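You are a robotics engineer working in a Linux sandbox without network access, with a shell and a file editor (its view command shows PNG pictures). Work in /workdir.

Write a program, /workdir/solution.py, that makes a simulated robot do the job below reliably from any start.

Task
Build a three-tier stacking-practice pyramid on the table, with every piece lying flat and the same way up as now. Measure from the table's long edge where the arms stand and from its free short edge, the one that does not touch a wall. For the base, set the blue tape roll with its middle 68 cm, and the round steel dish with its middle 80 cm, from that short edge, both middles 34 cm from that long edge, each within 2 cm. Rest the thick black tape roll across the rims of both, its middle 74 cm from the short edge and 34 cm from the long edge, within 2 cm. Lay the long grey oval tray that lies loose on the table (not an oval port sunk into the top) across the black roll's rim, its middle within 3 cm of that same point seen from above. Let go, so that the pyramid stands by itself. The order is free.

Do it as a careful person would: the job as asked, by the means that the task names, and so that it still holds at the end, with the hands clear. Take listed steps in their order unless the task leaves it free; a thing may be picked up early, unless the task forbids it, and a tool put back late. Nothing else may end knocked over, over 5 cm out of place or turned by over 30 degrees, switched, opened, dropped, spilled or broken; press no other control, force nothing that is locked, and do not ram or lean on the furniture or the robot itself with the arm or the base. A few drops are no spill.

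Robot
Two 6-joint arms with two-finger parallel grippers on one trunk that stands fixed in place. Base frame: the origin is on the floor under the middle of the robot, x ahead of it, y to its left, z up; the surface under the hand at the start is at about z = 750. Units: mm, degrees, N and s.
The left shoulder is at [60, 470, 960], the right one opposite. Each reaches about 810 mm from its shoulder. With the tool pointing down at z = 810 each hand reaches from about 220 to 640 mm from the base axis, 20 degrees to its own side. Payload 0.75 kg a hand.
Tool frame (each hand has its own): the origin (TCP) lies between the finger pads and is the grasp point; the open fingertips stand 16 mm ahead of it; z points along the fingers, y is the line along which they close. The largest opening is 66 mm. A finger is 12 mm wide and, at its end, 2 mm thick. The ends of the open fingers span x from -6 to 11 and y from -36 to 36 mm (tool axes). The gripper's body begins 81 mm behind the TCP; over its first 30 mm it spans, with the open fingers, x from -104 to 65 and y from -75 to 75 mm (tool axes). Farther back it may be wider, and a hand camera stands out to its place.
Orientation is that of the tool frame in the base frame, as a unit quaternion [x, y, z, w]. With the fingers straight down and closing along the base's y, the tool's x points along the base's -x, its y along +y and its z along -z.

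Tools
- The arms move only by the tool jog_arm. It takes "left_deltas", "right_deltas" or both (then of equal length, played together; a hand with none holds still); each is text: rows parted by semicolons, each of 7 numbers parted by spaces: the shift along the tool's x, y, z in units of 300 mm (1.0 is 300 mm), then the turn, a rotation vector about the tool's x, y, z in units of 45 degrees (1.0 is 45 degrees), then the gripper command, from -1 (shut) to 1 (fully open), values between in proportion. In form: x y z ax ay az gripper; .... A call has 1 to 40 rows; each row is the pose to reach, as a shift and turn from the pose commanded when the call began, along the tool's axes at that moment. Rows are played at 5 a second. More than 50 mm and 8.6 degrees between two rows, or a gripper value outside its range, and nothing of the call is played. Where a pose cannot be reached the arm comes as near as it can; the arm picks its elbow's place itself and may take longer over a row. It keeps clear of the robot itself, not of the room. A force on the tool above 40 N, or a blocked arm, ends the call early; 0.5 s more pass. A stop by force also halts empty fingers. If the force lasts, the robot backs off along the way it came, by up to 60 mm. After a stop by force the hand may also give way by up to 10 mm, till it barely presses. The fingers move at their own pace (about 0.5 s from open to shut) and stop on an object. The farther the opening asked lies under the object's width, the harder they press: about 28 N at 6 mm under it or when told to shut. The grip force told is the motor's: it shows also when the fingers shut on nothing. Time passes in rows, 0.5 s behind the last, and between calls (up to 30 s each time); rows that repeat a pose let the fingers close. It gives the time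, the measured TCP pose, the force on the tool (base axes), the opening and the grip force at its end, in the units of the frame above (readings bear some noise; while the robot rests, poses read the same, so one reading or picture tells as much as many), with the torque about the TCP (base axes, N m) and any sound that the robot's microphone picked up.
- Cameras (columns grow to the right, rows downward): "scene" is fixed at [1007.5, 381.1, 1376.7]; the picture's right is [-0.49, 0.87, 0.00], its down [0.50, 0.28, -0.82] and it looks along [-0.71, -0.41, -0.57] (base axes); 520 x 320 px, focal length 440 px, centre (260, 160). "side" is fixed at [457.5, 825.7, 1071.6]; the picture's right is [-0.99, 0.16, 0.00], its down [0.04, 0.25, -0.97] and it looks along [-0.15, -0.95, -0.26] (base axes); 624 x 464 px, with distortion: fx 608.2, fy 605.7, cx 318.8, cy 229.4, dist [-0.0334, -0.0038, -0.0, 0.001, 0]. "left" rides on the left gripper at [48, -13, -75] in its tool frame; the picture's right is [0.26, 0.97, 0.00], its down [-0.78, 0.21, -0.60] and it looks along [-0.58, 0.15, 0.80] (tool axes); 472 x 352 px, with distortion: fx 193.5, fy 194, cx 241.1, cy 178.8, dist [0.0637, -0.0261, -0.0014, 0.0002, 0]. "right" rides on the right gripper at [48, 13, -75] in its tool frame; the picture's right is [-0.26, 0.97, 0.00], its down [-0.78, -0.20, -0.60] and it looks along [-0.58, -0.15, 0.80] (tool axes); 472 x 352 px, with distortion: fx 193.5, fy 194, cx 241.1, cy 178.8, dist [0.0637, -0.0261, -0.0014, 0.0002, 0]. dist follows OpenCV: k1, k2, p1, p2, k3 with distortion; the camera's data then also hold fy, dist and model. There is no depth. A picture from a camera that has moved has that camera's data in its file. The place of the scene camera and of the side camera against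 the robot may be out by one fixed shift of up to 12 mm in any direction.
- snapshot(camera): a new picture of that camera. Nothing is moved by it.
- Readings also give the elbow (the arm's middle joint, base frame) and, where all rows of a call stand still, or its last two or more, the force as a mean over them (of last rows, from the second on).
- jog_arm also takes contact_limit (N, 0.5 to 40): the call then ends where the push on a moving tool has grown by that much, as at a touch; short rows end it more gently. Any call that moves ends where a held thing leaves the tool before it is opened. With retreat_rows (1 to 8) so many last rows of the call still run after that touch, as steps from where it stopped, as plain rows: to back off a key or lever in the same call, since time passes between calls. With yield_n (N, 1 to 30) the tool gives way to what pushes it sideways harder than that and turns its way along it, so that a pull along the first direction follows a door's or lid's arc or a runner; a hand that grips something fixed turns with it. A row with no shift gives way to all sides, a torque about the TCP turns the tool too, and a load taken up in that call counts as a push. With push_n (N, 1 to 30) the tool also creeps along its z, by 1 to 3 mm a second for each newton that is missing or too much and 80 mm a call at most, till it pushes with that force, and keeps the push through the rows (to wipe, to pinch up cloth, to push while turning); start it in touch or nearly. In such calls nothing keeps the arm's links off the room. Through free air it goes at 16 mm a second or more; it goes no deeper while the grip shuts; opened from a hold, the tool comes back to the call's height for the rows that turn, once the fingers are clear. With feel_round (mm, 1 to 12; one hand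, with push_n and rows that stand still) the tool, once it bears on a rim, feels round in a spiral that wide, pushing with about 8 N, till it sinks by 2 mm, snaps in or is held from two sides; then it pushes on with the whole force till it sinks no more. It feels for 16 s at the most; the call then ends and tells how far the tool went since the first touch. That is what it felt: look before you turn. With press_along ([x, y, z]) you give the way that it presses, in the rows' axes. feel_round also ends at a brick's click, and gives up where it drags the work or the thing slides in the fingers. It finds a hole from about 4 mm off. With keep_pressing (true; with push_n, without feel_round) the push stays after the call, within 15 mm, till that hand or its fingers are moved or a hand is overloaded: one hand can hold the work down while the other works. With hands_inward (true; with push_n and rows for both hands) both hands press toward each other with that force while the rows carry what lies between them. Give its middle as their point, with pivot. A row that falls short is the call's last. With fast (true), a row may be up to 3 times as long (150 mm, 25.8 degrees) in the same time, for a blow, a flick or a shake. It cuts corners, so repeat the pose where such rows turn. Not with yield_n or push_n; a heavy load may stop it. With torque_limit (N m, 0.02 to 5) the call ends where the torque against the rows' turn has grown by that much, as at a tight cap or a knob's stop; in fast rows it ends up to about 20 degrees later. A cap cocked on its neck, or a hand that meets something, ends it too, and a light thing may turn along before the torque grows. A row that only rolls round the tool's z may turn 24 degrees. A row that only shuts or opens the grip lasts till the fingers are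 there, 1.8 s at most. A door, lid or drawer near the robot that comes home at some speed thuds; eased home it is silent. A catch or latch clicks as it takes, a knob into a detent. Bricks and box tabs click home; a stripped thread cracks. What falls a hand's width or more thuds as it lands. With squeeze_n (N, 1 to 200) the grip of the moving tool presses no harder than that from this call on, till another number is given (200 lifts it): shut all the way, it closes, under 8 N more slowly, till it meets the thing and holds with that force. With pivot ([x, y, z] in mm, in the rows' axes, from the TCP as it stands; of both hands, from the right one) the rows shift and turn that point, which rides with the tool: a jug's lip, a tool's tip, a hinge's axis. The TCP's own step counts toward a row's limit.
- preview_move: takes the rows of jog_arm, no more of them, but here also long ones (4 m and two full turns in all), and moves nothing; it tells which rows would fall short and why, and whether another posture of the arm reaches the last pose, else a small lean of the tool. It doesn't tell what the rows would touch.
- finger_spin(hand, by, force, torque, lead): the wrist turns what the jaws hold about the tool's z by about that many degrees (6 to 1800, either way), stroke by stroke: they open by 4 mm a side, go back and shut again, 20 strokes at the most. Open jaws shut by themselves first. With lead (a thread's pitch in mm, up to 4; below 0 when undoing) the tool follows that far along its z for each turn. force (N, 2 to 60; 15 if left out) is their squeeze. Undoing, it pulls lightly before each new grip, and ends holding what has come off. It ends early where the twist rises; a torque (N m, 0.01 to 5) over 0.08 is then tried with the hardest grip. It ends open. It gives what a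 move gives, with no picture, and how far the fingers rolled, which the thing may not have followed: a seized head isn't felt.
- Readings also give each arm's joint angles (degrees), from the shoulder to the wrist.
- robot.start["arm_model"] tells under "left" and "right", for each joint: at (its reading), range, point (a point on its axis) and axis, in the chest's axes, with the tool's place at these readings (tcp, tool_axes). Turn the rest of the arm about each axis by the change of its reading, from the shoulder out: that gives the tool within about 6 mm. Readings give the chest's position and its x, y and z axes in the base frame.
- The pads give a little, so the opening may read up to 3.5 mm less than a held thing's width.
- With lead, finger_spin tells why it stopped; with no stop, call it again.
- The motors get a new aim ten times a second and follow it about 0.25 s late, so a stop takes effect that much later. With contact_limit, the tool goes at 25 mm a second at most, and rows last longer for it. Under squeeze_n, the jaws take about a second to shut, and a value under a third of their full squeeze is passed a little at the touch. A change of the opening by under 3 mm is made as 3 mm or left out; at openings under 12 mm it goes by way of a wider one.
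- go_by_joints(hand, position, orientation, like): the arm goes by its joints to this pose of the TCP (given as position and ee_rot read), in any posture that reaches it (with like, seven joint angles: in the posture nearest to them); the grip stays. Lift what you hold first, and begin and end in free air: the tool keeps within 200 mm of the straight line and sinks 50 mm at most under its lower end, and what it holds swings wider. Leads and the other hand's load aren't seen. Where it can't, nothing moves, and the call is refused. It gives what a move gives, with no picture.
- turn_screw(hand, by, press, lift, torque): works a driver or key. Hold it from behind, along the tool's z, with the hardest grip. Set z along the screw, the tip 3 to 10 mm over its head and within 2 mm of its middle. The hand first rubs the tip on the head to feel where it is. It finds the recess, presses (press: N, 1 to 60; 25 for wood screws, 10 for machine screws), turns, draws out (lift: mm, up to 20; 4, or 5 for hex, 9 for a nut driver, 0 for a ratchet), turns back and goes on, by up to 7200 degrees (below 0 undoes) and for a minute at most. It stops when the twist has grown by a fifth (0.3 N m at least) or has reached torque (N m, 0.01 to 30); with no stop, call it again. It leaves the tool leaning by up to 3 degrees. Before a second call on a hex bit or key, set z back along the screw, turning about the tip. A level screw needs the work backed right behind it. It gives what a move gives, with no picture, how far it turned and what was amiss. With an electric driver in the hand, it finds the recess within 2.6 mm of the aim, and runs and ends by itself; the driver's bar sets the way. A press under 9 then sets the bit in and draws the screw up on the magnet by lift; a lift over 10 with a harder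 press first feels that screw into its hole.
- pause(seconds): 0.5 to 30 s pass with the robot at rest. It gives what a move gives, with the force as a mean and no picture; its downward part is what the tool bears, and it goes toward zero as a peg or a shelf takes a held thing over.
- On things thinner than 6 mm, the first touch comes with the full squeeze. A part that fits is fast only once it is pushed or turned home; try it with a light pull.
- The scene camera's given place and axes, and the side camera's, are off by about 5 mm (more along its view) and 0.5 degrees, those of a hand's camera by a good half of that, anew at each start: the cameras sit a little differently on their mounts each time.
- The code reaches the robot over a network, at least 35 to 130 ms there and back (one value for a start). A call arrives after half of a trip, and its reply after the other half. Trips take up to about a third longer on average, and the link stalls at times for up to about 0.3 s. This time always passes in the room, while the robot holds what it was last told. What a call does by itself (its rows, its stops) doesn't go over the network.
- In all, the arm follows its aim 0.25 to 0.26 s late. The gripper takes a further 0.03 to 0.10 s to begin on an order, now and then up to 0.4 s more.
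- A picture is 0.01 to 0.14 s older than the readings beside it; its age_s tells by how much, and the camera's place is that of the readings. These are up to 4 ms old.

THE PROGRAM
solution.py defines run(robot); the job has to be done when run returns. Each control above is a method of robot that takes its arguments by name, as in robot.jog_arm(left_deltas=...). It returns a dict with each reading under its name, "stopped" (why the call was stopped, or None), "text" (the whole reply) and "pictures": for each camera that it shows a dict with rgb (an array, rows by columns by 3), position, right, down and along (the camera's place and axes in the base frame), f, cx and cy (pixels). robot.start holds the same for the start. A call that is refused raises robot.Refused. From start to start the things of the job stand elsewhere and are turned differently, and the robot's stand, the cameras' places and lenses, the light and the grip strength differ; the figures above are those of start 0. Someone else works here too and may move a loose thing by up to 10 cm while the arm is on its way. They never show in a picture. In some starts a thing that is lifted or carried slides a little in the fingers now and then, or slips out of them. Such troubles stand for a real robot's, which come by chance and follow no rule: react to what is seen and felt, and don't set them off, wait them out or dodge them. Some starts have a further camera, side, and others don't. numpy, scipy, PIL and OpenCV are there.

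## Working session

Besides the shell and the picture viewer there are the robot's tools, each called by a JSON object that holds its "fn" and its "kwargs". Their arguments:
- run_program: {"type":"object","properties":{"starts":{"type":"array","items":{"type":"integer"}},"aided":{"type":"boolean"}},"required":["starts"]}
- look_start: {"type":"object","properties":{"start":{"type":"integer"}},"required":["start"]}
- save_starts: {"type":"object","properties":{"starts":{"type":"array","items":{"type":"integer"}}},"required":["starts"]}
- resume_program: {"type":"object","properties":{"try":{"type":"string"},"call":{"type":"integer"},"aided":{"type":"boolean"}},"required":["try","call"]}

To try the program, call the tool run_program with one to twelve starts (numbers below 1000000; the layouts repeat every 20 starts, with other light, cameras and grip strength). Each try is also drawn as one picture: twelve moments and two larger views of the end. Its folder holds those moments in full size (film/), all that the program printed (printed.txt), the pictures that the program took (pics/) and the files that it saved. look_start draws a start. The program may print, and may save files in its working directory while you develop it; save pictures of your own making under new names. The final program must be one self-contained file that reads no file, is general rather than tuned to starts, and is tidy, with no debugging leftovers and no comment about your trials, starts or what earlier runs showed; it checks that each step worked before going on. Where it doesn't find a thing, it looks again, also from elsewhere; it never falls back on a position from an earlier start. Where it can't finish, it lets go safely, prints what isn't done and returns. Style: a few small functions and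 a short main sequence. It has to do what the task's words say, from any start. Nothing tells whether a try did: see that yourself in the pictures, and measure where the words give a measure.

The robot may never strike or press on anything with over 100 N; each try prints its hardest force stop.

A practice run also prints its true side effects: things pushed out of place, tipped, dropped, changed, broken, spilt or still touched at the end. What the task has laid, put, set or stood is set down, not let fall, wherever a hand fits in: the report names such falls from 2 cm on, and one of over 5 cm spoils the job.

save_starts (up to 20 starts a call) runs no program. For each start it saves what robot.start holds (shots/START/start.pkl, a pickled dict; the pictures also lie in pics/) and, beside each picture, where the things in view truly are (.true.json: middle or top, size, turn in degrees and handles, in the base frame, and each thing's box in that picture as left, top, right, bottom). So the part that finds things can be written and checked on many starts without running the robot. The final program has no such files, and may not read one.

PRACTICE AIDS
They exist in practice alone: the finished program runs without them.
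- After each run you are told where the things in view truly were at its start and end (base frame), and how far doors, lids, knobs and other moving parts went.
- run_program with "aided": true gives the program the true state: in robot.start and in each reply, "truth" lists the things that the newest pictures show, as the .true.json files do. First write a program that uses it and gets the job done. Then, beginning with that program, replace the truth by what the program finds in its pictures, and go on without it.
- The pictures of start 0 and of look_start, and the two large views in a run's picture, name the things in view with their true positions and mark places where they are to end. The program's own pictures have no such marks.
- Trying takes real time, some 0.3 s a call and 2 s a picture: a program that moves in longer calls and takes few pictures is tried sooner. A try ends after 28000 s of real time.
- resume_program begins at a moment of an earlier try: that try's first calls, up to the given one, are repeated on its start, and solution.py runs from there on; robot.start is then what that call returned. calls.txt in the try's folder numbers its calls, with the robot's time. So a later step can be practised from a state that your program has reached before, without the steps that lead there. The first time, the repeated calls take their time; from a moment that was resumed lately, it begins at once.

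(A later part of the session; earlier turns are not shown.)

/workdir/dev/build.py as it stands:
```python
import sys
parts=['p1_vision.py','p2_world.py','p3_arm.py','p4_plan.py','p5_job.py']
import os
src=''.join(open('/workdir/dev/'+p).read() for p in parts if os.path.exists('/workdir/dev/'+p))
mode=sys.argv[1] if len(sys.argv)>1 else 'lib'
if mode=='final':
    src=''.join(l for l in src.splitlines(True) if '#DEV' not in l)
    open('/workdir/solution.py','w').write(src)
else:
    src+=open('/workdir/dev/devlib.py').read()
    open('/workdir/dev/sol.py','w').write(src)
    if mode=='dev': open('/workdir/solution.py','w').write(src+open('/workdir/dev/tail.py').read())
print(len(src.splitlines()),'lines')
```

```bash
cd /workdir/dev && cat > pick.py <<'E'
import sys,cv2,glob,numpy as np
# usage: pick.py run idx...  (indices into the montage tiles)
run=sys.argv[1];T=[]
for k in range(len(glob.glob(f'/workdir/runs/{run}/m*.jpg'))):
    m=cv2.imread(f'/workdir/runs/{run}/m{k}.jpg');T+=[m[352*r:352*r+352,472*c:472*c+472] for r in range(4) for c in range(4)]
ims=[T[int(i)] for i in sys.argv[2:]];n=4 if len(ims)>6 else 3 if len(ims)>4 else 2;ims+=[0*T[0]]*(-len(ims)%n)
cv2.imwrite('/workdir/pics/a.png',np.vstack([np.hstack(ims[i:i+n]) for i in range(0,len(ims),n)]))
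E
python pick.py 004_start0 32 33 39 40 68 69 73 74 75 76 77 78 79 80 81 82; tail -42 ../runs/004_start0/notes.txt | cut -c1-170
```

```text
[196]   go left [379.9  96.8 785.1] err [-0.1 -1.7 -0. ] 0.4 F [-6.2, 7.7, 3.4] r426
[197] at grasp [-1.3 -1.   0.9] [0.  0.2 0.3]
[198] shut 20.3 [-1.  -1.9  1.7] [0.1 0.3 0.3] [-10.4, 9.5, 3.2]
[199]   go left [378.9  94.7 826. ] err [ -4.2   4.8 -20.7] 2.1 F [0.8, 0.6, -12.4] r430
[200]   go left [378.9  94.7 826. ] err [-0.9  1.3 -1. ] 0.6 F [0.4, 0.7, -12.0] r430
[201] load 0.58 15 [  1.5   6.5 -11.9] [13.7 -0.9  2.3] tilt 14.3 [335.7  86.8 779.4] 19.7
[201] carry at 60
[202]   go left [377.9  95.5 856. ] err [-0.7 -0.2  0.2] 0.5 F [0.1, -0.2, -11.2] r436
[203]   go left [510.   55.7 852.2] err [-0.3 -3.8 21.2] 1.2 F [-14.3, 12.1, -0.1] r510
[204]   go left [510.   55.7 852.2] err [ 2.3 -1.7  1.2] 0.4 F [-5.8, 4.0, 2.3] r510
[205] load 0.47 14 [ 4.5 -6.9  2.7] [-6.3 -3.4  5.6] tilt 7.5 [502.4   8.7 814.1] 19.7
[206]   go left [510.   55.7 816.2] err [2.8 0.2 2.5] 0.7 F [2.5, -3.1, 3.3] r507
[207]   go left [510.   55.7 816.2] err [2.4 0.2 2. ] 0.6 F [4.7, -2.9, 5.2] r507
[208]   go left [510.   55.7 816.2] err [0.6 0.5 1.1] 0.6 F [-5.8, 6.9, 3.0] r507
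[210]   go left [482.4  72.6 867.9] err [  1.2   0.6 -18.9] 1.6 F [13.3, -11.3, -6.6] r481
[211]   go left [482.4  72.6 867.9] err [-0.4  0.5 -0. ] 0.2 F [13.5, -10.9, -6.0] r481
[212]   go left [449.3  94.6 930. ] err [0.3 1.3 2. ] 0.6 F [12.6, -11.6, -4.1] r458
[214]   go left [ 340.  390. 1070.] err [-1.6  1.4  5.8] 1.1 F [12.0, -2.9, 3.7] r414
[216] state oval  [-265 -259  -73] t1 d[-2 -3] | blue  [ 1 -4  0] t1 d[-3 -4] | steel [-1 -4  0] t0 d[-2 -3] | black [-2  1 -1] t1 d[-3 -4]
[216] plan oval tray right cost 44 tilt 30 at [ 2.8 26.2] turn -60 r [241.1 543. ] to [493.2  13.3 823. ]
[217]   go right [ 267.3 -339.2  930. ] err [-1.7 -0.5  1.7] 0.4 F [13.0, 1.1, 0.4] r264
[219]   go right [ 257.7 -269.3  811.2] err [5.4 1.6 4.9] 1.5 F [4.3, -0.3, 6.4] r235
[222]   go right [ 254.7 -248.4  776. ] err [-3.7 -0.7 -0.5] 0.8 F [-4.9, -5.3, 6.6] r241
[223]   go right [ 254.7 -248.4  776. ] err [-1.1 -0.6 -1.4] 0.3 F [-8.3, -7.6, 6.8] r241
[224] at grasp [2.  1.2 0.8] [ 0.1  0.2 -0.5]
[225] shut 2.6 [1.5 1.6 1. ] [-0.   0.3  0.3] [-8.0, -4.0, 8.4]
[226]   go right [ 252.9 -249.2  816.5] err [-2.5 -2.2 -7.9] 1.3 F [-3.1, -0.5, -11.9] r241
[227]   go right [ 252.9 -249.2  816.5] err [ 0.1 -0.6 -0.4] 0.4 F [-0.8, -0.1, -10.7] r241
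[228] load 1.00 18 [-0.8  0.2 -4.8] [ 8.9 -2.1  2.2] tilt 8.3 [ 228.5 -244.8  786.9] 1.4
[228] carry at 108
[229]   go right [ 253.2 -249.6  887.1] err [-2.  -0.9 -0.6] 0.4 F [-1.4, -0.8, -12.3] r259
[230]   go right [501.7 -14.5 883.1] err [ 4.  -1.2 11.3] 0.5 F [-16.6, -16.8, -1.1] r530
[231]   go right [501.7 -14.5 883.1] err [3.  2.1 6. ] 0.7 F [1.0, 0.0, 4.7] r530
[232] load 0.95 21 [ 5.7 -1.1 -1.5] [-0.2 -6.3  7. ] tilt 5.6 [491.1  13.8 862.6] 1.4
[233]   go right [501.3 -15.4 848.2] err [1.1 0.8 2.7] 0.7 F [6.2, 6.2, 7.1] r508
[234]   go right [501.3 -15.4 848.2] err [-0.3  0.5  1.7] 0.8 F [-3.9, -3.5, 6.0] r508
[236]   go right [478.8 -33.5 878.9] err [ -1.8  -2.3 -23.1] 2.1 F [14.1, 15.0, -5.8] r484
[237]   go right [478.8 -33.5 878.9] err [-0.7 -0.2  0. ] 0.1 F [15.2, 14.9, -5.4] r484
[238]   go right [444.8 -60.1 930. ] err [-0.7  1.4  1.3] 0.5 F [12.8, 13.0, -4.0] r453
[240]   go right [ 340. -390. 1070.] err [ 1.3 -3.2  3.5] 1.5 F [14.2, 2.8, 5.5] r414
[242] new body black tape roll [489.4   8.7 774.8] tilt 0.2 [  6.5 125.6  10.1]
[242] state blue  [ 0 -4  0] t1 d[-4 -4] | steel [-1 -4  0] t0 d[-2 -3] | black [-3 -5  0] t0 d[ 0 -5] | oval  [ 1 -8  1] t0 d[-3 -4]
```

View /workdir/pics/a.png

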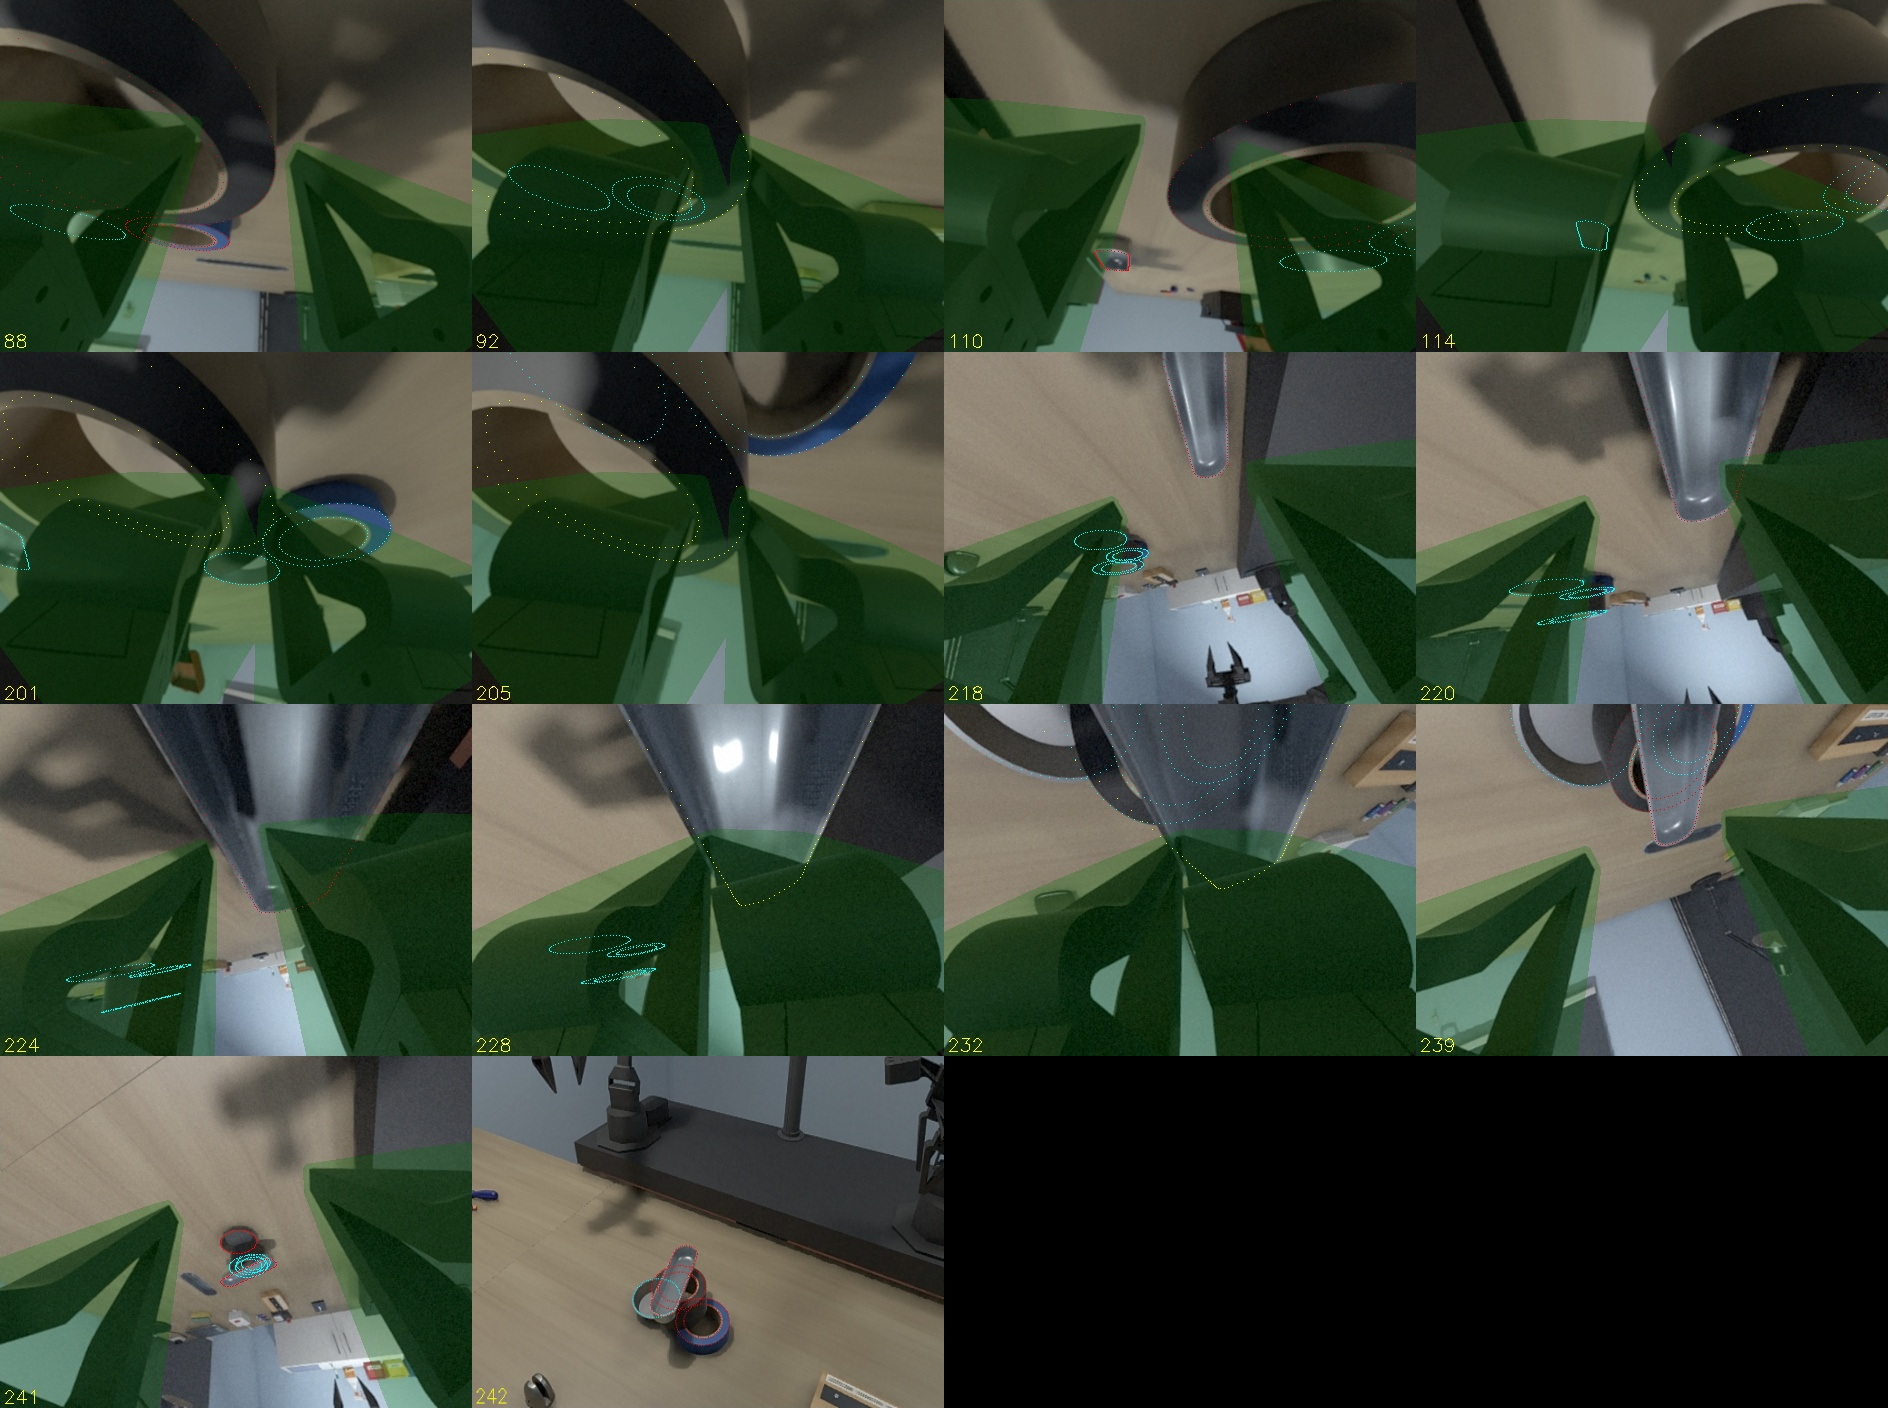

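```bash
cd /workdir/dev && wc -l p*.py devlib.py tail.py build.py && cat p1_vision.py
```

```text
  341 p1_vision.py
  162 p2_world.py
  114 p3_arm.py
  133 p4_plan.py
  167 p5_job.py
    7 pick.py
   26 probe_base.py
   42 devlib.py
   39 tail.py
   13 build.py
 1044 total
"""Build a three-tier pyramid from two tape rolls, a steel dish and an oval tray.

Every picture adds outlines of the pieces and of the table's edges to one least-squares
estimate, which holds their places and also the errors of the arms' readings.
Poses are 4 x 4 matrices in the base frame; lengths are in mm.
"""
from collections import namedtuple
from copy import copy
from itertools import product

import cv2
import numpy as np
from scipy.linalg import block_diag
from scipy.spatial.transform import Rotation

WIDE_OPEN = 66
TABLE_Z = 750.0
BEVEL = 2.5  # the table's top face ends this far short of its edges
PLINTH = np.array([[-100.0, -620.0, 770.0], [170.0, 620.0, 833.0]])  # the box that carries the arms

# Seen from above, a piece is the set of points within `radius` of a line of length 2 * `half`.
# It is pinched by its wall, which lies `wall` from that line and leans out by `flare` degrees,
# with the fingertips `depth` below the rim. Its goal is given from the long and the short edge.
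Piece = namedtuple("Piece", "name radius half height core wall flare depth opening goal level")
BLUE = Piece("blue tape roll", 55.8, 0, 25.1, 39.6, 47, 0, 19, 52, (340, 680), 0)
DISH = Piece("steel dish", 52.3, 0, 22.8, None, 47, 14, 15, 32, (340, 800), 0)
BLACK = Piece("black tape roll", 57.2, 0, 48.1, 39.4, 48, 0, 30, 52, (340, 740), 25)
TRAY = Piece("oval tray", 26.0, 67.5, 22.4, None, 25.5, 4, 13, 28, (340, 740), 73)
PIECES = (BLUE, DISH, BLACK, TRAY)


# ---------------------------------------------------------------- geometry

def pose_of(position=(0, 0, 0), axes=np.eye(3)):
    pose = np.eye(4)
    pose[:3, :3], pose[:3, 3] = axes, position
    return pose


def square(axes):
    """The rotation matrix nearest to three axes that were read with few digits."""
    return Rotation.from_matrix(np.transpose(axes)).as_matrix()


def turn(axis, degrees):
    return pose_of(axes=Rotation.from_euler(axis, degrees, degrees=True).as_matrix())


def carry(pose, points):
    return points @ pose[:3, :3].T + pose[:3, 3]


def carry_all(poses, points):
    return np.einsum("nij,pj->npi", poses[:, :3, :3], points) + poses[:, None, :3, 3]


def difference(start, end):
    """The shift and the rotation vector (degrees) from one pose to another, in the first one's axes."""
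    step = np.linalg.inv(start) @ end
    return step[:3, 3], Rotation.from_matrix(step[:3, :3]).as_rotvec(degrees=True)


def raised(pose, rise):
    return pose_of([0, 0, rise]) @ pose


def backed(tool, distance):
    return tool @ pose_of([0, 0, -distance])


def heading(pose):
    """The turn about the vertical that a pose holds."""
    return np.degrees(np.arctan2(pose[1, 0] - pose[0, 1], pose[0, 0] + pose[1, 1]))


def tilt(pose):
    return np.degrees(np.arccos(np.clip(pose[2, 2], -1, 1)))


def hinges(axes, points):
    """Screws that turn by one degree about lines."""
    return np.radians(np.hstack([axes, np.cross(points, axes)]))


def freedoms(pose, turns, shifts):
    """Six screws that turn about and shift along the axes of a pose by the given amounts."""
    axes = pose[:3, :3].T
    screws = np.vstack([hinges(axes, pose[:3, 3]), np.hstack([0 * axes, axes])])
    return screws * np.r_[np.ones(3) * turns, np.ones(3) * shifts][:, None]


def chain(screws, amounts):
    """The motion made by a chain of screws, and the screws as that motion leaves them."""
    spin, slide = screws[:, :3] * amounts[:, None], screws[:, 3:] * amounts[:, None]
    angle = np.maximum(np.linalg.norm(spin, axis=1, keepdims=True), 1e-4)
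    across = np.cross(spin, slide)
    steps = np.tile(np.eye(4), (len(screws), 1, 1))
    steps[:, :3, :3] = Rotation.from_rotvec(spin).as_matrix()
    steps[:, :3, 3] = (slide + across * (1 - np.cos(angle)) / angle ** 2
                       + np.cross(spin, across) * (angle - np.sin(angle)) / angle ** 3)
    for i in range(1, len(steps)):
        steps[i] = steps[i - 1] @ steps[i]
    spin, slide = np.einsum("nij,nkj->kni", steps[:, :3, :3], screws.reshape(-1, 2, 3))
    return steps[-1], np.hstack([spin, slide + np.cross(steps[:, :3, 3], spin)])


def oval(radius, half, z, step=5.0):
    """Points and outward normals round an oval with straight sides, or round a circle."""
    arc = np.linspace(-np.pi / 2, np.pi / 2, round(np.pi * radius / step), endpoint=False)
    side = np.arange(half, -half, -step)
    angle = np.r_[arc, np.full(len(side), np.pi / 2)]
    normals = np.c_[np.cos(angle), np.sin(angle), 0 * angle]
    points = radius * normals + np.outer(np.r_[np.full(len(arc), half), side], [1, 0, 0])
    return np.vstack([points, -points]) + [0, 0, z], np.vstack([normals, -normals])


def box_points(box, counts):
    return np.array(list(product(*map(np.linspace, *box, counts))), float)


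def table_points(x, y):
    return np.dstack(np.meshgrid(x, y, TABLE_Z))


def hull_points(piece, grow=0.0, step=12.0):
    return np.vstack([oval(piece.radius + grow, piece.half, z, step)[0] for z in (0, piece.height)])


def beside(piece, pose, points):
    """How far points lie outside a piece's footprint."""
    local = carry(np.linalg.inv(pose), points)
    return np.hypot(np.maximum(abs(local[..., 0]) - piece.half, 0), local[..., 1]) - piece.radius


def finger_points(opening):
    """Corners of both fingers at several heights, as an array [finger, point, xyz] in the tool frame."""
    z = np.linspace(16, -68, 13)
    low, high = np.interp(z, [-68, 16], [-30, -1.5]), np.interp(z, [-68, 16], [36, 9.5])
    inner, outer = 0 * z, np.interp(z, [-68, -35, 16], [25, 24, 2.5])
    finger = np.vstack([np.c_[x, y + opening / 2, z] for x in (low, high) for y in (inner, outer)])
    return np.array([finger, finger * [1, -1, 1]])


# ---------------------------------------------------------------- outlines in pictures

# A cue is a filter across an outline: (picture layer, offset outward, weight).
RIM = (("warm", 1, 1), ("warm", -1, -1))
SHOULDER = (("light", -1, 0.5), ("light", 1, -0.5))
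BRIGHT_LINE = (("light", 0, 0.5), ("light", 2, -0.25), ("light", -2, -0.25))
LIP = BRIGHT_LINE + (("warm", 0, -1), ("warm", 2, 1))
CORE = BRIGHT_LINE + (("warm", 0, 0.3), ("warm", 2, -0.3))
SILHOUETTE = (("grey", 1, 1), ("grey", -1, -1))
BRINK = (("foreign", 1, 1), ("foreign", -1, -1))

Outline = namedtuple("Outline", "points normals tangents cue")
Marks = namedtuple("Marks", "points pixels normals noise")


def level_outline(points, normals, cue):
    return Outline(points, normals, np.cross([0, 0, 1], normals), cue)


def piece_outlines(piece, eye=(0, 0, 1e6)):
    """The edges of a piece's top that show from `eye`, given in the piece's frame."""
    rim, normals = oval(piece.radius, piece.half, piece.height)
    if not piece.core:
        return [level_outline(rim, normals, LIP)]
    near = ((eye - rim) * normals).sum(1) > 0.2 * (eye[2] - piece.height)
    return [level_outline(rim[~near], normals[~near], RIM), level_outline(rim[near], normals[near], SHOULDER),
            level_outline(*oval(piece.core, 0, piece.height), CORE)]


def table_outlines():
    """The short and the long edge, from their common corner on."""
    edges = ((box_points([[20, -BEVEL, 0], [600, -BEVEL, 0]], (59, 1, 1)), (0, 1, 0)),
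             (box_points([[BEVEL, -20, 0], [BEVEL, -1500, 0]], (1, 149, 1)), (-1, 0, 0)))
    return [level_outline(points, np.tile(normal, (len(points), 1)), BRINK) for points, normal in edges]


def finger_outlines(opening):
    """The edges of the fingers that a hand camera sees against the background."""
    edges = (((-1, 0, 16), (-19.1, 4.8, -35), (-1, 0, 0), 14), ((8.5, 2.5, 16), (17, 19.7, -25), (1, 0, 0), 14),
             ((0, 0, 16), (7, 0, 16), (0, 0, 1), 6))
    outlines = []
    for (start, end, normal, count), mirror in product(edges, ([1, 1, 1], [1, -1, 1])):
        points = (np.linspace(start, end, count + 1)[1:] + [0, opening / 2, 0]) * mirror
        outlines.append(Outline(points, np.tile(normal, (count, 1)), np.gradient(points, axis=0) / 4, SILHOUETTE))
    return outlines


class View:
    """A picture with its camera, its colour layers and the mask of what is hidden in it."""

    def __init__(self, picture):
        self.pose = pose_of(picture["position"], square([picture[name] for name in ("right", "down", "along")]))
        self.rgb = picture["rgb"]  #DEV
        self.focal = np.array([picture["f"], picture.get("fy", picture["f"])])
        self.centre = np.array([picture["cx"], picture["cy"]])
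        self.distortion = picture.get("dist", np.zeros(5))
        red, green, blue = cv2.split(cv2.GaussianBlur(np.float32(picture["rgb"]), (0, 0), 0.8) + 8)
        self.layers = {"warm": np.log(red / blue), "rosy": np.log(red * blue / green ** 2),
                       "light": np.log(red + green + blue), "clear": np.ones_like(red)}

    def table_colour(self):
        pixels = self.project(table_points(np.arange(280, 700, 10), np.arange(-400, 500, 10)))
        clear = self.sample("clear", pixels) > 0.99
        return {name: np.median(self.sample(name, pixels)[clear]) for name in ("warm", "rosy", "light")}

    def refer_to(self, table_colour):
        """Express all colours relative to the bare table's."""
        for name, value in table_colour.items():
            self.layers[name] = self.layers[name] - value
        self.layers["grey"] = np.exp(self.layers["light"])
        self.layers["foreign"] = np.hypot(self.layers["warm"], self.layers["rosy"])
        bare = (self.layers["foreign"] < 0.11) & (self.layers["light"] > -0.6) & (self.layers["clear"] > 0)
        self.layers["bare"] = cv2.erode(np.float32(bare), np.ones((3, 3)))

    def project(self, points):
        local = (points - self.pose[:3, 3]) @ self.pose[:3, :3]
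        depth = np.maximum(local[..., 2], 0.55 * np.hypot(local[..., 0], local[..., 1]) + 1e-3)
        x, y = local[..., 0] / depth, local[..., 1] / depth
        k1, k2, p1, p2, k3 = self.distortion
        r2 = x * x + y * y
        scale = 1 + r2 * (k1 + r2 * (k2 + r2 * k3))
        return np.stack([x * scale + 2 * p1 * x * y + p2 * (r2 + 2 * x * x),
                         y * scale + 2 * p2 * x * y + p1 * (r2 + 2 * y * y)], -1) * self.focal + self.centre

    def sample(self, layer, pixels):
        grid = np.float32(pixels).reshape(len(pixels), -1, 2)
        return cv2.remap(self.layers[layer], grid, None, cv2.INTER_LINEAR).reshape(pixels.shape[:-1])

    def fit_piece(self, piece, start, turns, shifts):
        outlines = piece_outlines(piece, carry(np.linalg.inv(start), self.pose[:3, 3]))
        return self.fit(outlines, start, (turns, turns, 5 if piece.half else 0), shifts)

    def shown(self, piece, pose):
        """The share of a piece's rim that is in sight."""
        return self.sample("clear", self.project(carry(pose, piece_outlines(piece)[0].points))).mean()

    def resembles(self, piece, pose):
        """Whether the colours within an outline are those of the piece."""
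        def ring(radius, layer="warm", below=0):
            pixels = self.project(carry(pose, oval(radius, piece.half, piece.height - below)[0]))
            values = self.sample(layer, pixels)[self.sample("clear", pixels) > 0.99]
            return np.median(values) if len(values) else np.nan

        face, middle = ring(piece.radius - 7), 0.3 * piece.radius
        if piece is BLUE:
            return face < -0.62
        if piece is BLACK:
            return -0.62 < face < min(-0.15, ring(piece.core) - 0.1)
        return -0.65 < face < -0.18 and ring(middle, below=10) < -0.18 and ring(middle, "light", 10) > -0.8

    def hiding(self, solids, margin=3):
        """A copy of this view in which the given convex solids are masked."""
        clear = self.layers["clear"].copy()
        for points in solids:
            ahead = (points - self.pose[:3, 3]) @ self.pose[:3, 2] > 1
            if ahead.any():
                hull = cv2.convexHull(np.int32(np.round(self.project(points[ahead]))))
                cv2.fillConvexPoly(clear, hull, 0)
                cv2.polylines(clear, [hull], True, 0, 2 * margin)
        view = copy(self)
        view.layers = {**self.layers, "clear": clear}
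        return view

    def misfit(self, pose, marks):
        """Distances of an outline from its marks, in units of their noise, and their change per screw."""
        points = carry(pose, marks.points)
        nudged = points + np.vstack([np.zeros(3), 0.1 * np.eye(3)])[:, None]
        distance = ((self.project(nudged) - marks.pixels) * marks.normals).sum(-1) / marks.noise
        slope = (distance[1:] - distance[0]).T / 0.1
        return distance[0], np.hstack([np.cross(points, slope), slope])

    def trace(self, outlines, pose, reach):
        """Seek an outline within `reach` of its expected place. Gives the marks and the count in sight."""
        found, in_sight = [], 0
        for points, normals, tangents, cue in outlines:
            if not len(points):
                continue
            pixels, outward, onward = (self.project(carry(pose, points + step)) for step in (0, normals, tangents))
            across = (onward - pixels)[:, ::-1] * [1, -1]
            across /= np.linalg.norm(across, axis=1, keepdims=True) + 1e-9
            zoom = ((outward - pixels) * across).sum(1, keepdims=True)
            across *= np.sign(zoom)
            unit = across * np.maximum(1, 1.1 * abs(zoom))
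            steps = np.linspace(-reach, reach, 8 * int(reach) + 1)
            line = pixels[:, None] + steps[:, None] * unit[:, None]
            response = sum(weight * self.sample(layer, line + offset * unit[:, None])
                           for layer, offset, weight in cue)
            clear = np.minimum(*(self.sample("clear", line + side * unit[:, None]) for side in (-2, 2))) > 0.99
            best = np.argmax(response * clear * (1 - 0.4 * (steps / reach) ** 2), axis=1)
            rows, inner = np.arange(len(best)), np.clip(best, 1, len(steps) - 2)
            good = (response[rows, best] > 0.06) & clear[rows, inner - 1] & clear[rows, inner + 1] & (best == inner)
            in_sight += clear[:, len(steps) // 2].sum()
            found.append((points[good], line[rows, best][good], across[good], np.hypot(0.45, 0.5 * zoom[good, 0])))
        return Marks(*(np.concatenate(part) for part in zip(*found))), in_sight

    def fit(self, outlines, pose, turns, shifts, reaches=(5, 4, 3, 2, 2)):
        """Move outlines onto the picture. Gives the pose, the marks that fit, and their share of those in sight."""
        screws, amounts, start = freedoms(pose, turns, shifts), np.zeros(6), pose
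        for reach in reaches:
            marks, in_sight = self.trace(outlines, pose, reach)
            if len(marks.points) < 8:
                return pose, marks, 0.0
            for _ in range(3):
                distance, slope = self.misfit(pose, marks)
                slope = slope @ screws.T
                weighted = slope.T * 0.3 / (1 + (distance / reach) ** 2)
                amounts -= np.linalg.solve(weighted @ slope + np.eye(6), weighted @ distance + amounts)
                pose = chain(screws, amounts)[0] @ start
        good = abs(self.misfit(pose, marks)[0]) < 2
        return pose, Marks(*(part[good] for part in marks)), good.sum() / max(in_sight, 1)

    def search(self, outlines, plane, extent, headings, count=3, cell=2.5):
        """The poses in a plane, within `extent` of its origin, at which outlines match the picture best."""
        layer = outlines[0].cue[-1][0]
        points = np.vstack([outline.points for outline in outlines])
        normals = np.vstack([outline.normals * (-1 if outline.cue is CORE else 1) for outline in outlines])
        size = int(np.hypot(points[:, 0], points[:, 1]).max() / cell) + 1
        span = np.int32(np.ones(2) * extent / cell)
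        x, y = np.meshgrid(*(cell * np.arange(-n - size, n + size + 1) for n in span))
        pixels = self.project(carry(plane, np.dstack([x, y, 0 * x + points[0, 2]])))
        clear = cv2.erode(np.float32(self.sample("clear", pixels) > 0.99), np.ones((5, 5)))
        slope = np.dstack(np.gradient(cv2.GaussianBlur(self.sample(layer, pixels), (0, 0), 1.0), cell)[::-1])
        slope *= clear[..., None] / np.sqrt((slope ** 2).sum(2, keepdims=True) + 0.015 ** 2)
        scores = []
        for angle in headings:
            columns, rows = np.int32(np.round(carry(turn("z", angle), points)[:, :2] / cell)).T + size
            stencil = np.zeros((2 * size + 1, 2 * size + 1, 3), np.float32)
            np.add.at(stencil, (rows, columns), carry(turn("z", angle), normals) + [0, 0, 1])
            in_sight = cv2.matchTemplate(clear, stencil[..., 2], cv2.TM_CCORR)
            scores.append(cv2.matchTemplate(np.float32(slope), stencil[..., :2], cv2.TM_CCORR)
                          / (0.6 * in_sight + 0.4 * len(points)))
        score, angle, poses = np.max(scores, 0), np.argmax(scores, 0), []
        while len(poses) < count and score.max() > 0.15:
            row, column = np.unravel_index(score.argmax(), score.shape)
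            shift = pose_of([*(cell * ([column, row] - span)), 0])
            poses.append(plane @ shift @ turn("z", headings[angle[row, column]]))
            cv2.circle(score, (int(column), int(row)), int(25 / cell), 0, -1)
        return poses
```

```bash
cd /workdir/dev && cat p2_world.py p3_arm.py
```

```text
# ---------------------------------------------------------------- what is known of the room

Frame = namedtuple("Frame", "pose screws unknowns")  # a pose and the screws by which it may be wrong


class Estimate:
    """An iterated Kalman filter over the amounts of screws. Each starts at 0 with a spread of 1."""

    def __init__(self):
        self.amounts, self.spread = np.zeros(0), np.zeros((0, 0))

    def unknowns(self, count=6):
        self.amounts, self.spread = np.r_[self.amounts, np.zeros(count)], block_diag(self.spread, np.eye(count))
        return np.arange(len(self.amounts))[-count:]

    def frame(self, pose, turns, shifts):
        return Frame(pose, freedoms(pose, turns, shifts), self.unknowns())

    def pose(self, frame):
        return chain(frame.screws, self.amounts[frame.unknowns])[0] @ frame.pose

    def accept(self, view, body, marks, limit=30):
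        """Take in marks of a body's outline, unless they are too much at odds with what is known."""
        camera, amounts = view.camera, self.amounts
        index, noise = np.r_[camera.unknowns, body.unknowns], max(1, len(marks.points) / 15)
        for _ in range(4):
            (camera_move, camera_screws), (body_move, body_screws) = (
                chain(frame.screws, amounts[frame.unknowns]) for frame in (camera, body))
            view.pose = camera_move @ camera.pose
            distance, slope = view.misfit(body_move @ body.pose, marks)
            slope = slope @ np.vstack([-camera_screws, body_screws]).T
            news = slope @ (amounts - self.amounts)[index] - distance
            shared = self.spread[:, index] @ slope.T
            weight = np.linalg.inv(slope @ shared[index] + noise * np.eye(len(news)))
            amounts = self.amounts + shared @ (weight @ news)
        accepted = news @ weight @ news < limit
        TRACE.append(news @ weight @ news)  #DEV
        if accepted:
            self.amounts, self.spread = amounts, self.spread - shared @ weight @ shared.T
        view.pose = self.pose(camera)
        return accepted


class World(Estimate):
    """The table's corner and the pieces that are not in a hand, as the pictures so far show them."""

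    def __init__(self, robot):
        super().__init__()
        self.robot, self.corner, self.bodies = robot, None, {}
        self.views, self.colours, self.fixed_cameras = [], {}, {}

    def place(self, piece):
        return self.pose(self.bodies[piece])

    def places(self, but=None):
        return {piece: self.place(piece) for piece in self.bodies if piece is not but}

    def goal(self, piece):
        return self.pose(self.corner) @ pose_of([piece.goal[0], -piece.goal[1], piece.level])

    def add_view(self, name, view, camera):
        view.camera, view.pose = camera, self.pose(camera)
        if name not in self.colours:
            self.colours[name] = view.table_colour()
        view.refer_to(self.colours[name])
        self.views.append(view)
        return view

    def fixed_view(self, name):
        view = View(self.robot.snapshot(camera=name)["pictures"][name])
        if name not in self.fixed_cameras:
            self.fixed_cameras[name] = self.frame(view.pose, 0.5, 8)
        return self.add_view(name, view, self.fixed_cameras[name])

    def support(self, piece, pose):
        """The height at which a piece would rest if it were lowered onto the pieces of the tiers below."""
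        tops = [place[2, 3] + other.height for other, place in self.places().items()
                if other.level < piece.level and beside(other, place, pose[:3, 3]) < piece.radius - 15]
        return max(tops, default=TABLE_Z)

    def spot(self, view, piece):
        """The best match for a piece: where it was, else near there, or anywhere if its place is unknown."""
        def matches(starts, least_share, least_shown):
            fits = (view.fit_piece(piece, start, 3, (10, 10, 12)) for start in starts)
            return [(share * view.shown(piece, pose) ** 0.3, pose, marks) for pose, marks, share in fits
                    if share > least_share and view.shown(piece, pose) > least_shown and view.resembles(piece, pose)]

        last, extent, found = pose_of([480, 0, TABLE_Z]), (330, 520), []
        if piece in self.bodies:
            last, extent = self.place(piece), 130
            if view.shown(piece, last) < 0.25:
                return None
            found = matches([last], 0.6, 0.2)
        if not found or found[0][0] < 0.8:
            headings = heading(last) + (np.arange(-90, 90, 6) if piece.half else np.zeros(1))
            for z in {TABLE_Z, TABLE_Z + piece.level}:
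                starts = view.search(piece_outlines(piece), pose_of([*last[:2, 3], z]), extent, headings)
                found += matches(starts, 0.68, 0.45)
        return max(found, key=lambda match: match[0])[1:] if found else None

    def locate(self, view, piece):
        """Explain a sighting: the piece is where it was, or lies flat elsewhere, or lies askew."""
        view.pose, known = self.pose(view.camera), self.bodies.get(piece)
        rim = (self.pose(known)[2, 3] if known else TABLE_Z) + piece.height
        view = view.hiding(carry(place, hull_points(other)) for other, place in self.places(piece).items()
                           if place[2, 3] + other.height > rim + 10)
        match = self.spot(view, piece)
        if match is None:
            return False
        pose, marks = match
        if known and self.accept(view, known, marks):
            return True
        flat = pose_of([*pose[:2, 3], self.support(piece, pose)]) @ turn("z", heading(pose))
        body = self.frame(flat, (0.5, 0.5, 30 if piece.half else 0), (100, 100, 0.7))
        if not self.accept(view, body, marks):
            body = self.frame(pose, (20, 20, 30 if piece.half else 0), 100)
            if carry(pose, hull_points(piece))[:, 2].min() < TABLE_Z - 8 or not self.accept(view, body, marks):
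                return False
        self.bodies[piece] = body
        note('new body', piece.name, self.pose(body)[:3, 3], 'tilt %.1f' % tilt(self.pose(body)), np.array(TRACE[-3:]))  #DEV
        return True

    def study(self, view, but=None):
        """Measure all that a view shows, from the top tier down. Gives the pieces found."""
        found = {piece for piece in PIECES[::-1] if piece is not but and self.locate(view, piece)}
        if self.corner:
            self.trace_edges(view)
        draw(self, view, found)  #DEV
        return found

    def bare_table(self, points):
        """Which points of a grid have been seen as bare table top."""
        for view in self.views:
            view.pose = self.pose(view.camera)
        return np.uint8(np.any([view.sample("bare", view.project(points)) > 0.99 for view in self.views], 0))

    def find_corner(self):
        """Place the corner where the bare table top ends, and measure both edges in the pictures so far."""
        points = table_points(np.arange(-50, 500, 3), np.arange(550, 1050, 3))
        top = points[cv2.morphologyEx(self.bare_table(points), cv2.MORPH_OPEN, np.ones((11, 11))) > 0]
        if len(top):
            guess = pose_of([top[:, 0].min() - 7, top[:, 1].max() + 7, TABLE_Z])
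            self.corner = self.frame(guess, (0, 0, 1.5), (15, 15, 0))
            note('corner guess', guess[:2, 3])  #DEV
            if min(sum(self.trace_edges(view) for view in self.views[::-1])) < 10:
                self.corner = None
        return self.corner is not None

    def trace_edges(self, view):
        """Measure the table's edges in a view. Gives the counts of marks on the short and on the long one."""
        view.pose, corner = self.pose(view.camera), self.pose(self.corner)
        view = view.hiding([box_points(PLINTH, (6, 40, 2))]
                           + [carry(place, hull_points(piece)) for piece, place in self.places().items()])
        eye = carry(np.linalg.inv(corner), view.pose[:3, 3])
        outlines = [outline for outline in table_outlines() if eye @ outline.normals[0] < 0]
        if outlines:
            _, marks, share = view.fit(outlines, corner, (0.5, 0.5, 1.5), (8, 8, 2), (12, 8, 5, 3, 2))
            if share > 0.6 and self.accept(view, self.corner, marks):
                return (abs(marks.points[:, :2]) > BEVEL).sum(0)
        return np.zeros(2, int)


# ---------------------------------------------------------------- the arms

class Mishap(Exception):
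    """A step did not go as planned."""


class Arm:
    """One arm. Its poses are true ones: what it reads, corrected by the errors estimated so far."""

    JOINTS = [0, 1, 3, 4, 5, 6]
    JOINT_ERRORS = np.array([1.2, 0.8, 0.8, 3.5, 1.5, 3.5])
    REACH = 598  # from the shoulder to the wrist

    def __init__(self, world, side):
        self.world, self.side, self.reading = world, side, world.robot.start
        model, chest = self.reading["arm_model"][side], np.array(self.reading["chest position"])
        self.rest, self.limits, axes, points = (np.array(model[key])[self.JOINTS]
                                                for key in ("at", "range", "axis", "point"))
        self.screws, self.shoulder = hinges(axes, points + chest), points[1] + chest
        self.rest_pose = pose_of(model["tcp"] + chest, square(model["tool_axes"]))
        self.wrist = carry(np.linalg.inv(self.rest_pose), points[4] + chest)
        self.errors, self.mount, self.wobble = world.unknowns(12), world.unknowns(), world.unknowns()
        self.opening = WIDE_OPEN

    def read(self, name):
        return self.reading[f"{self.side}_{name}"]

    def joints(self):
        return np.array(self.read("joint angles"))[self.JOINTS]

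    def forward(self, joints):
        move, screws = chain(self.screws, joints - self.rest)
        return move @ self.rest_pose, screws

    def frame(self, joints):
        """The tool with its errors: a wobble that is new in each picture, the arm's stand, the joints' zeros."""
        pose, screws = self.forward(joints)
        screws = np.vstack([freedoms(pose, 0.25, 1.2), freedoms(pose_of(self.shoulder), 0.5, 5),
                            screws * self.JOINT_ERRORS[:, None]])
        return Frame(pose, screws, np.r_[self.wobble, self.errors])

    def pose(self, joints=None):
        return self.world.pose(self.frame(self.joints() if joints is None else joints))

    def stretch(self, poses):
        return np.linalg.norm(carry_all(poses, self.wrist[None])[:, 0] - self.shoulder, axis=1)

    def solve(self, goal):
        """The joint angles that bring the tool to a pose."""
        joints = self.rest
        for _ in range(30):
            pose, screws = self.pose(joints), self.forward(joints)[1]
            shift, spin = (pose[:3, :3] @ part for part in difference(pose, goal))
            slope = np.hstack([screws[:, :3], screws[:, 3:] + np.cross(screws[:, :3], pose[:3, 3])])
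            step = np.linalg.lstsq(slope.T, np.r_[np.radians(spin), shift], rcond=None)[0]
            joints = (joints + step * min(1, 25 / abs(step).max()) + 180) % 360 - 180
            if abs(step).max() < 0.03 and (abs(joints - self.limits.mean(1)) < np.ptp(self.limits, axis=1) / 2 - 5).all():
                return joints
        raise Mishap(f"the {self.side} hand cannot reach its aim")

    def route(self, start, end):
        """Joint angles from one posture to another, in steps that make rows of a modest size."""
        poses = [self.forward(joints)[0] for joints in np.linspace(start, end, 9)]
        steps = np.linalg.norm([difference(*pair) for pair in zip(poses, poses[1:])], axis=2)
        return np.linspace(start, end, int(8 * (steps / (25, 6)).max()) + 2)

    def play(self, poses):
        """Make the moves from the first pose to the others. Tells whether they ran to their end."""
        rows = [np.r_[shift / 300, spin / 45, self.opening / 33 - 1]
                for shift, spin in (difference(poses[0], pose) for pose in poses[1:])]
        text = ";".join(" ".join(f"{value:.5f}" for value in row) for row in rows)
        self.reading = self.world.robot.jog_arm(**{self.side + "_deltas": text})
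        if self.reading["stopped"]: note('STOPPED', self.reading["stopped"], self.read("wrist_force"))  #DEV
        return not self.reading["stopped"]

    def set_opening(self, opening):
        self.opening = opening
        self.play([np.eye(4)] * 4)

    def go(self, goal, within=10.0):
        """Move to a pose and make up for the joints' give. Gives the distance that is left."""
        for _ in range(5):
            poses = [self.forward(joints)[0] for joints in self.route(self.joints(), self.solve(goal))]
            poses.append(poses[-1])
            if not all(self.play(poses[i:i + 26]) for i in range(0, len(poses) - 1, 25)):
                raise Mishap(f"the {self.side} arm was stopped: {self.reading['stopped']}")
            shift, spin = np.linalg.norm(difference(self.pose(), goal), axis=1)
            note('  go', self.side, goal[:3, 3], 'err', self.pose()[:3, 3] - goal[:3, 3], '%.1f' % spin, 'F', self.read("wrist_force"), 'r%.0f' % self.stretch(goal[None])[0], level=1)  #DEV
            if max(shift, 2 * spin) < within or self.read("wrist_force")[2] > 18:
                break
        return shift

    def view(self):
        """A picture from the hand's camera, with the fingers masked."""
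        view = View(self.world.robot.snapshot(camera=self.side)["pictures"][self.side])
        self.wobble = self.world.unknowns()
        tool, mount = self.frame(self.joints()), freedoms(view.pose, 0.35, 3)
        camera = Frame(view.pose, np.vstack([tool.screws, mount]), np.r_[tool.unknowns, self.mount])
        if self.side not in self.world.colours:
            self.find_fingers(view, tool.pose, Frame(view.pose, mount, self.mount))
        view.pose = self.world.pose(camera)
        view = view.hiding(carry(self.pose(), finger_points(self.read("opening"))), 4)
        return self.world.add_view(self.side, view, camera)

    def find_fingers(self, view, tool, camera):
        """Measure how the camera sits against the fingers."""
        view = view.hiding([])
        view.camera = camera
        view.refer_to(view.hiding(carry(tool, finger_points(WIDE_OPEN)), 10).table_colour())
        _, marks, share = view.fit(finger_outlines(self.read("opening")), tool, 0.3, 3, (16, 12, 8, 5, 3, 2))
        if share > 0.5:
            self.world.accept(view, self.world.frame(tool, 0.2, 0.3), marks)
```

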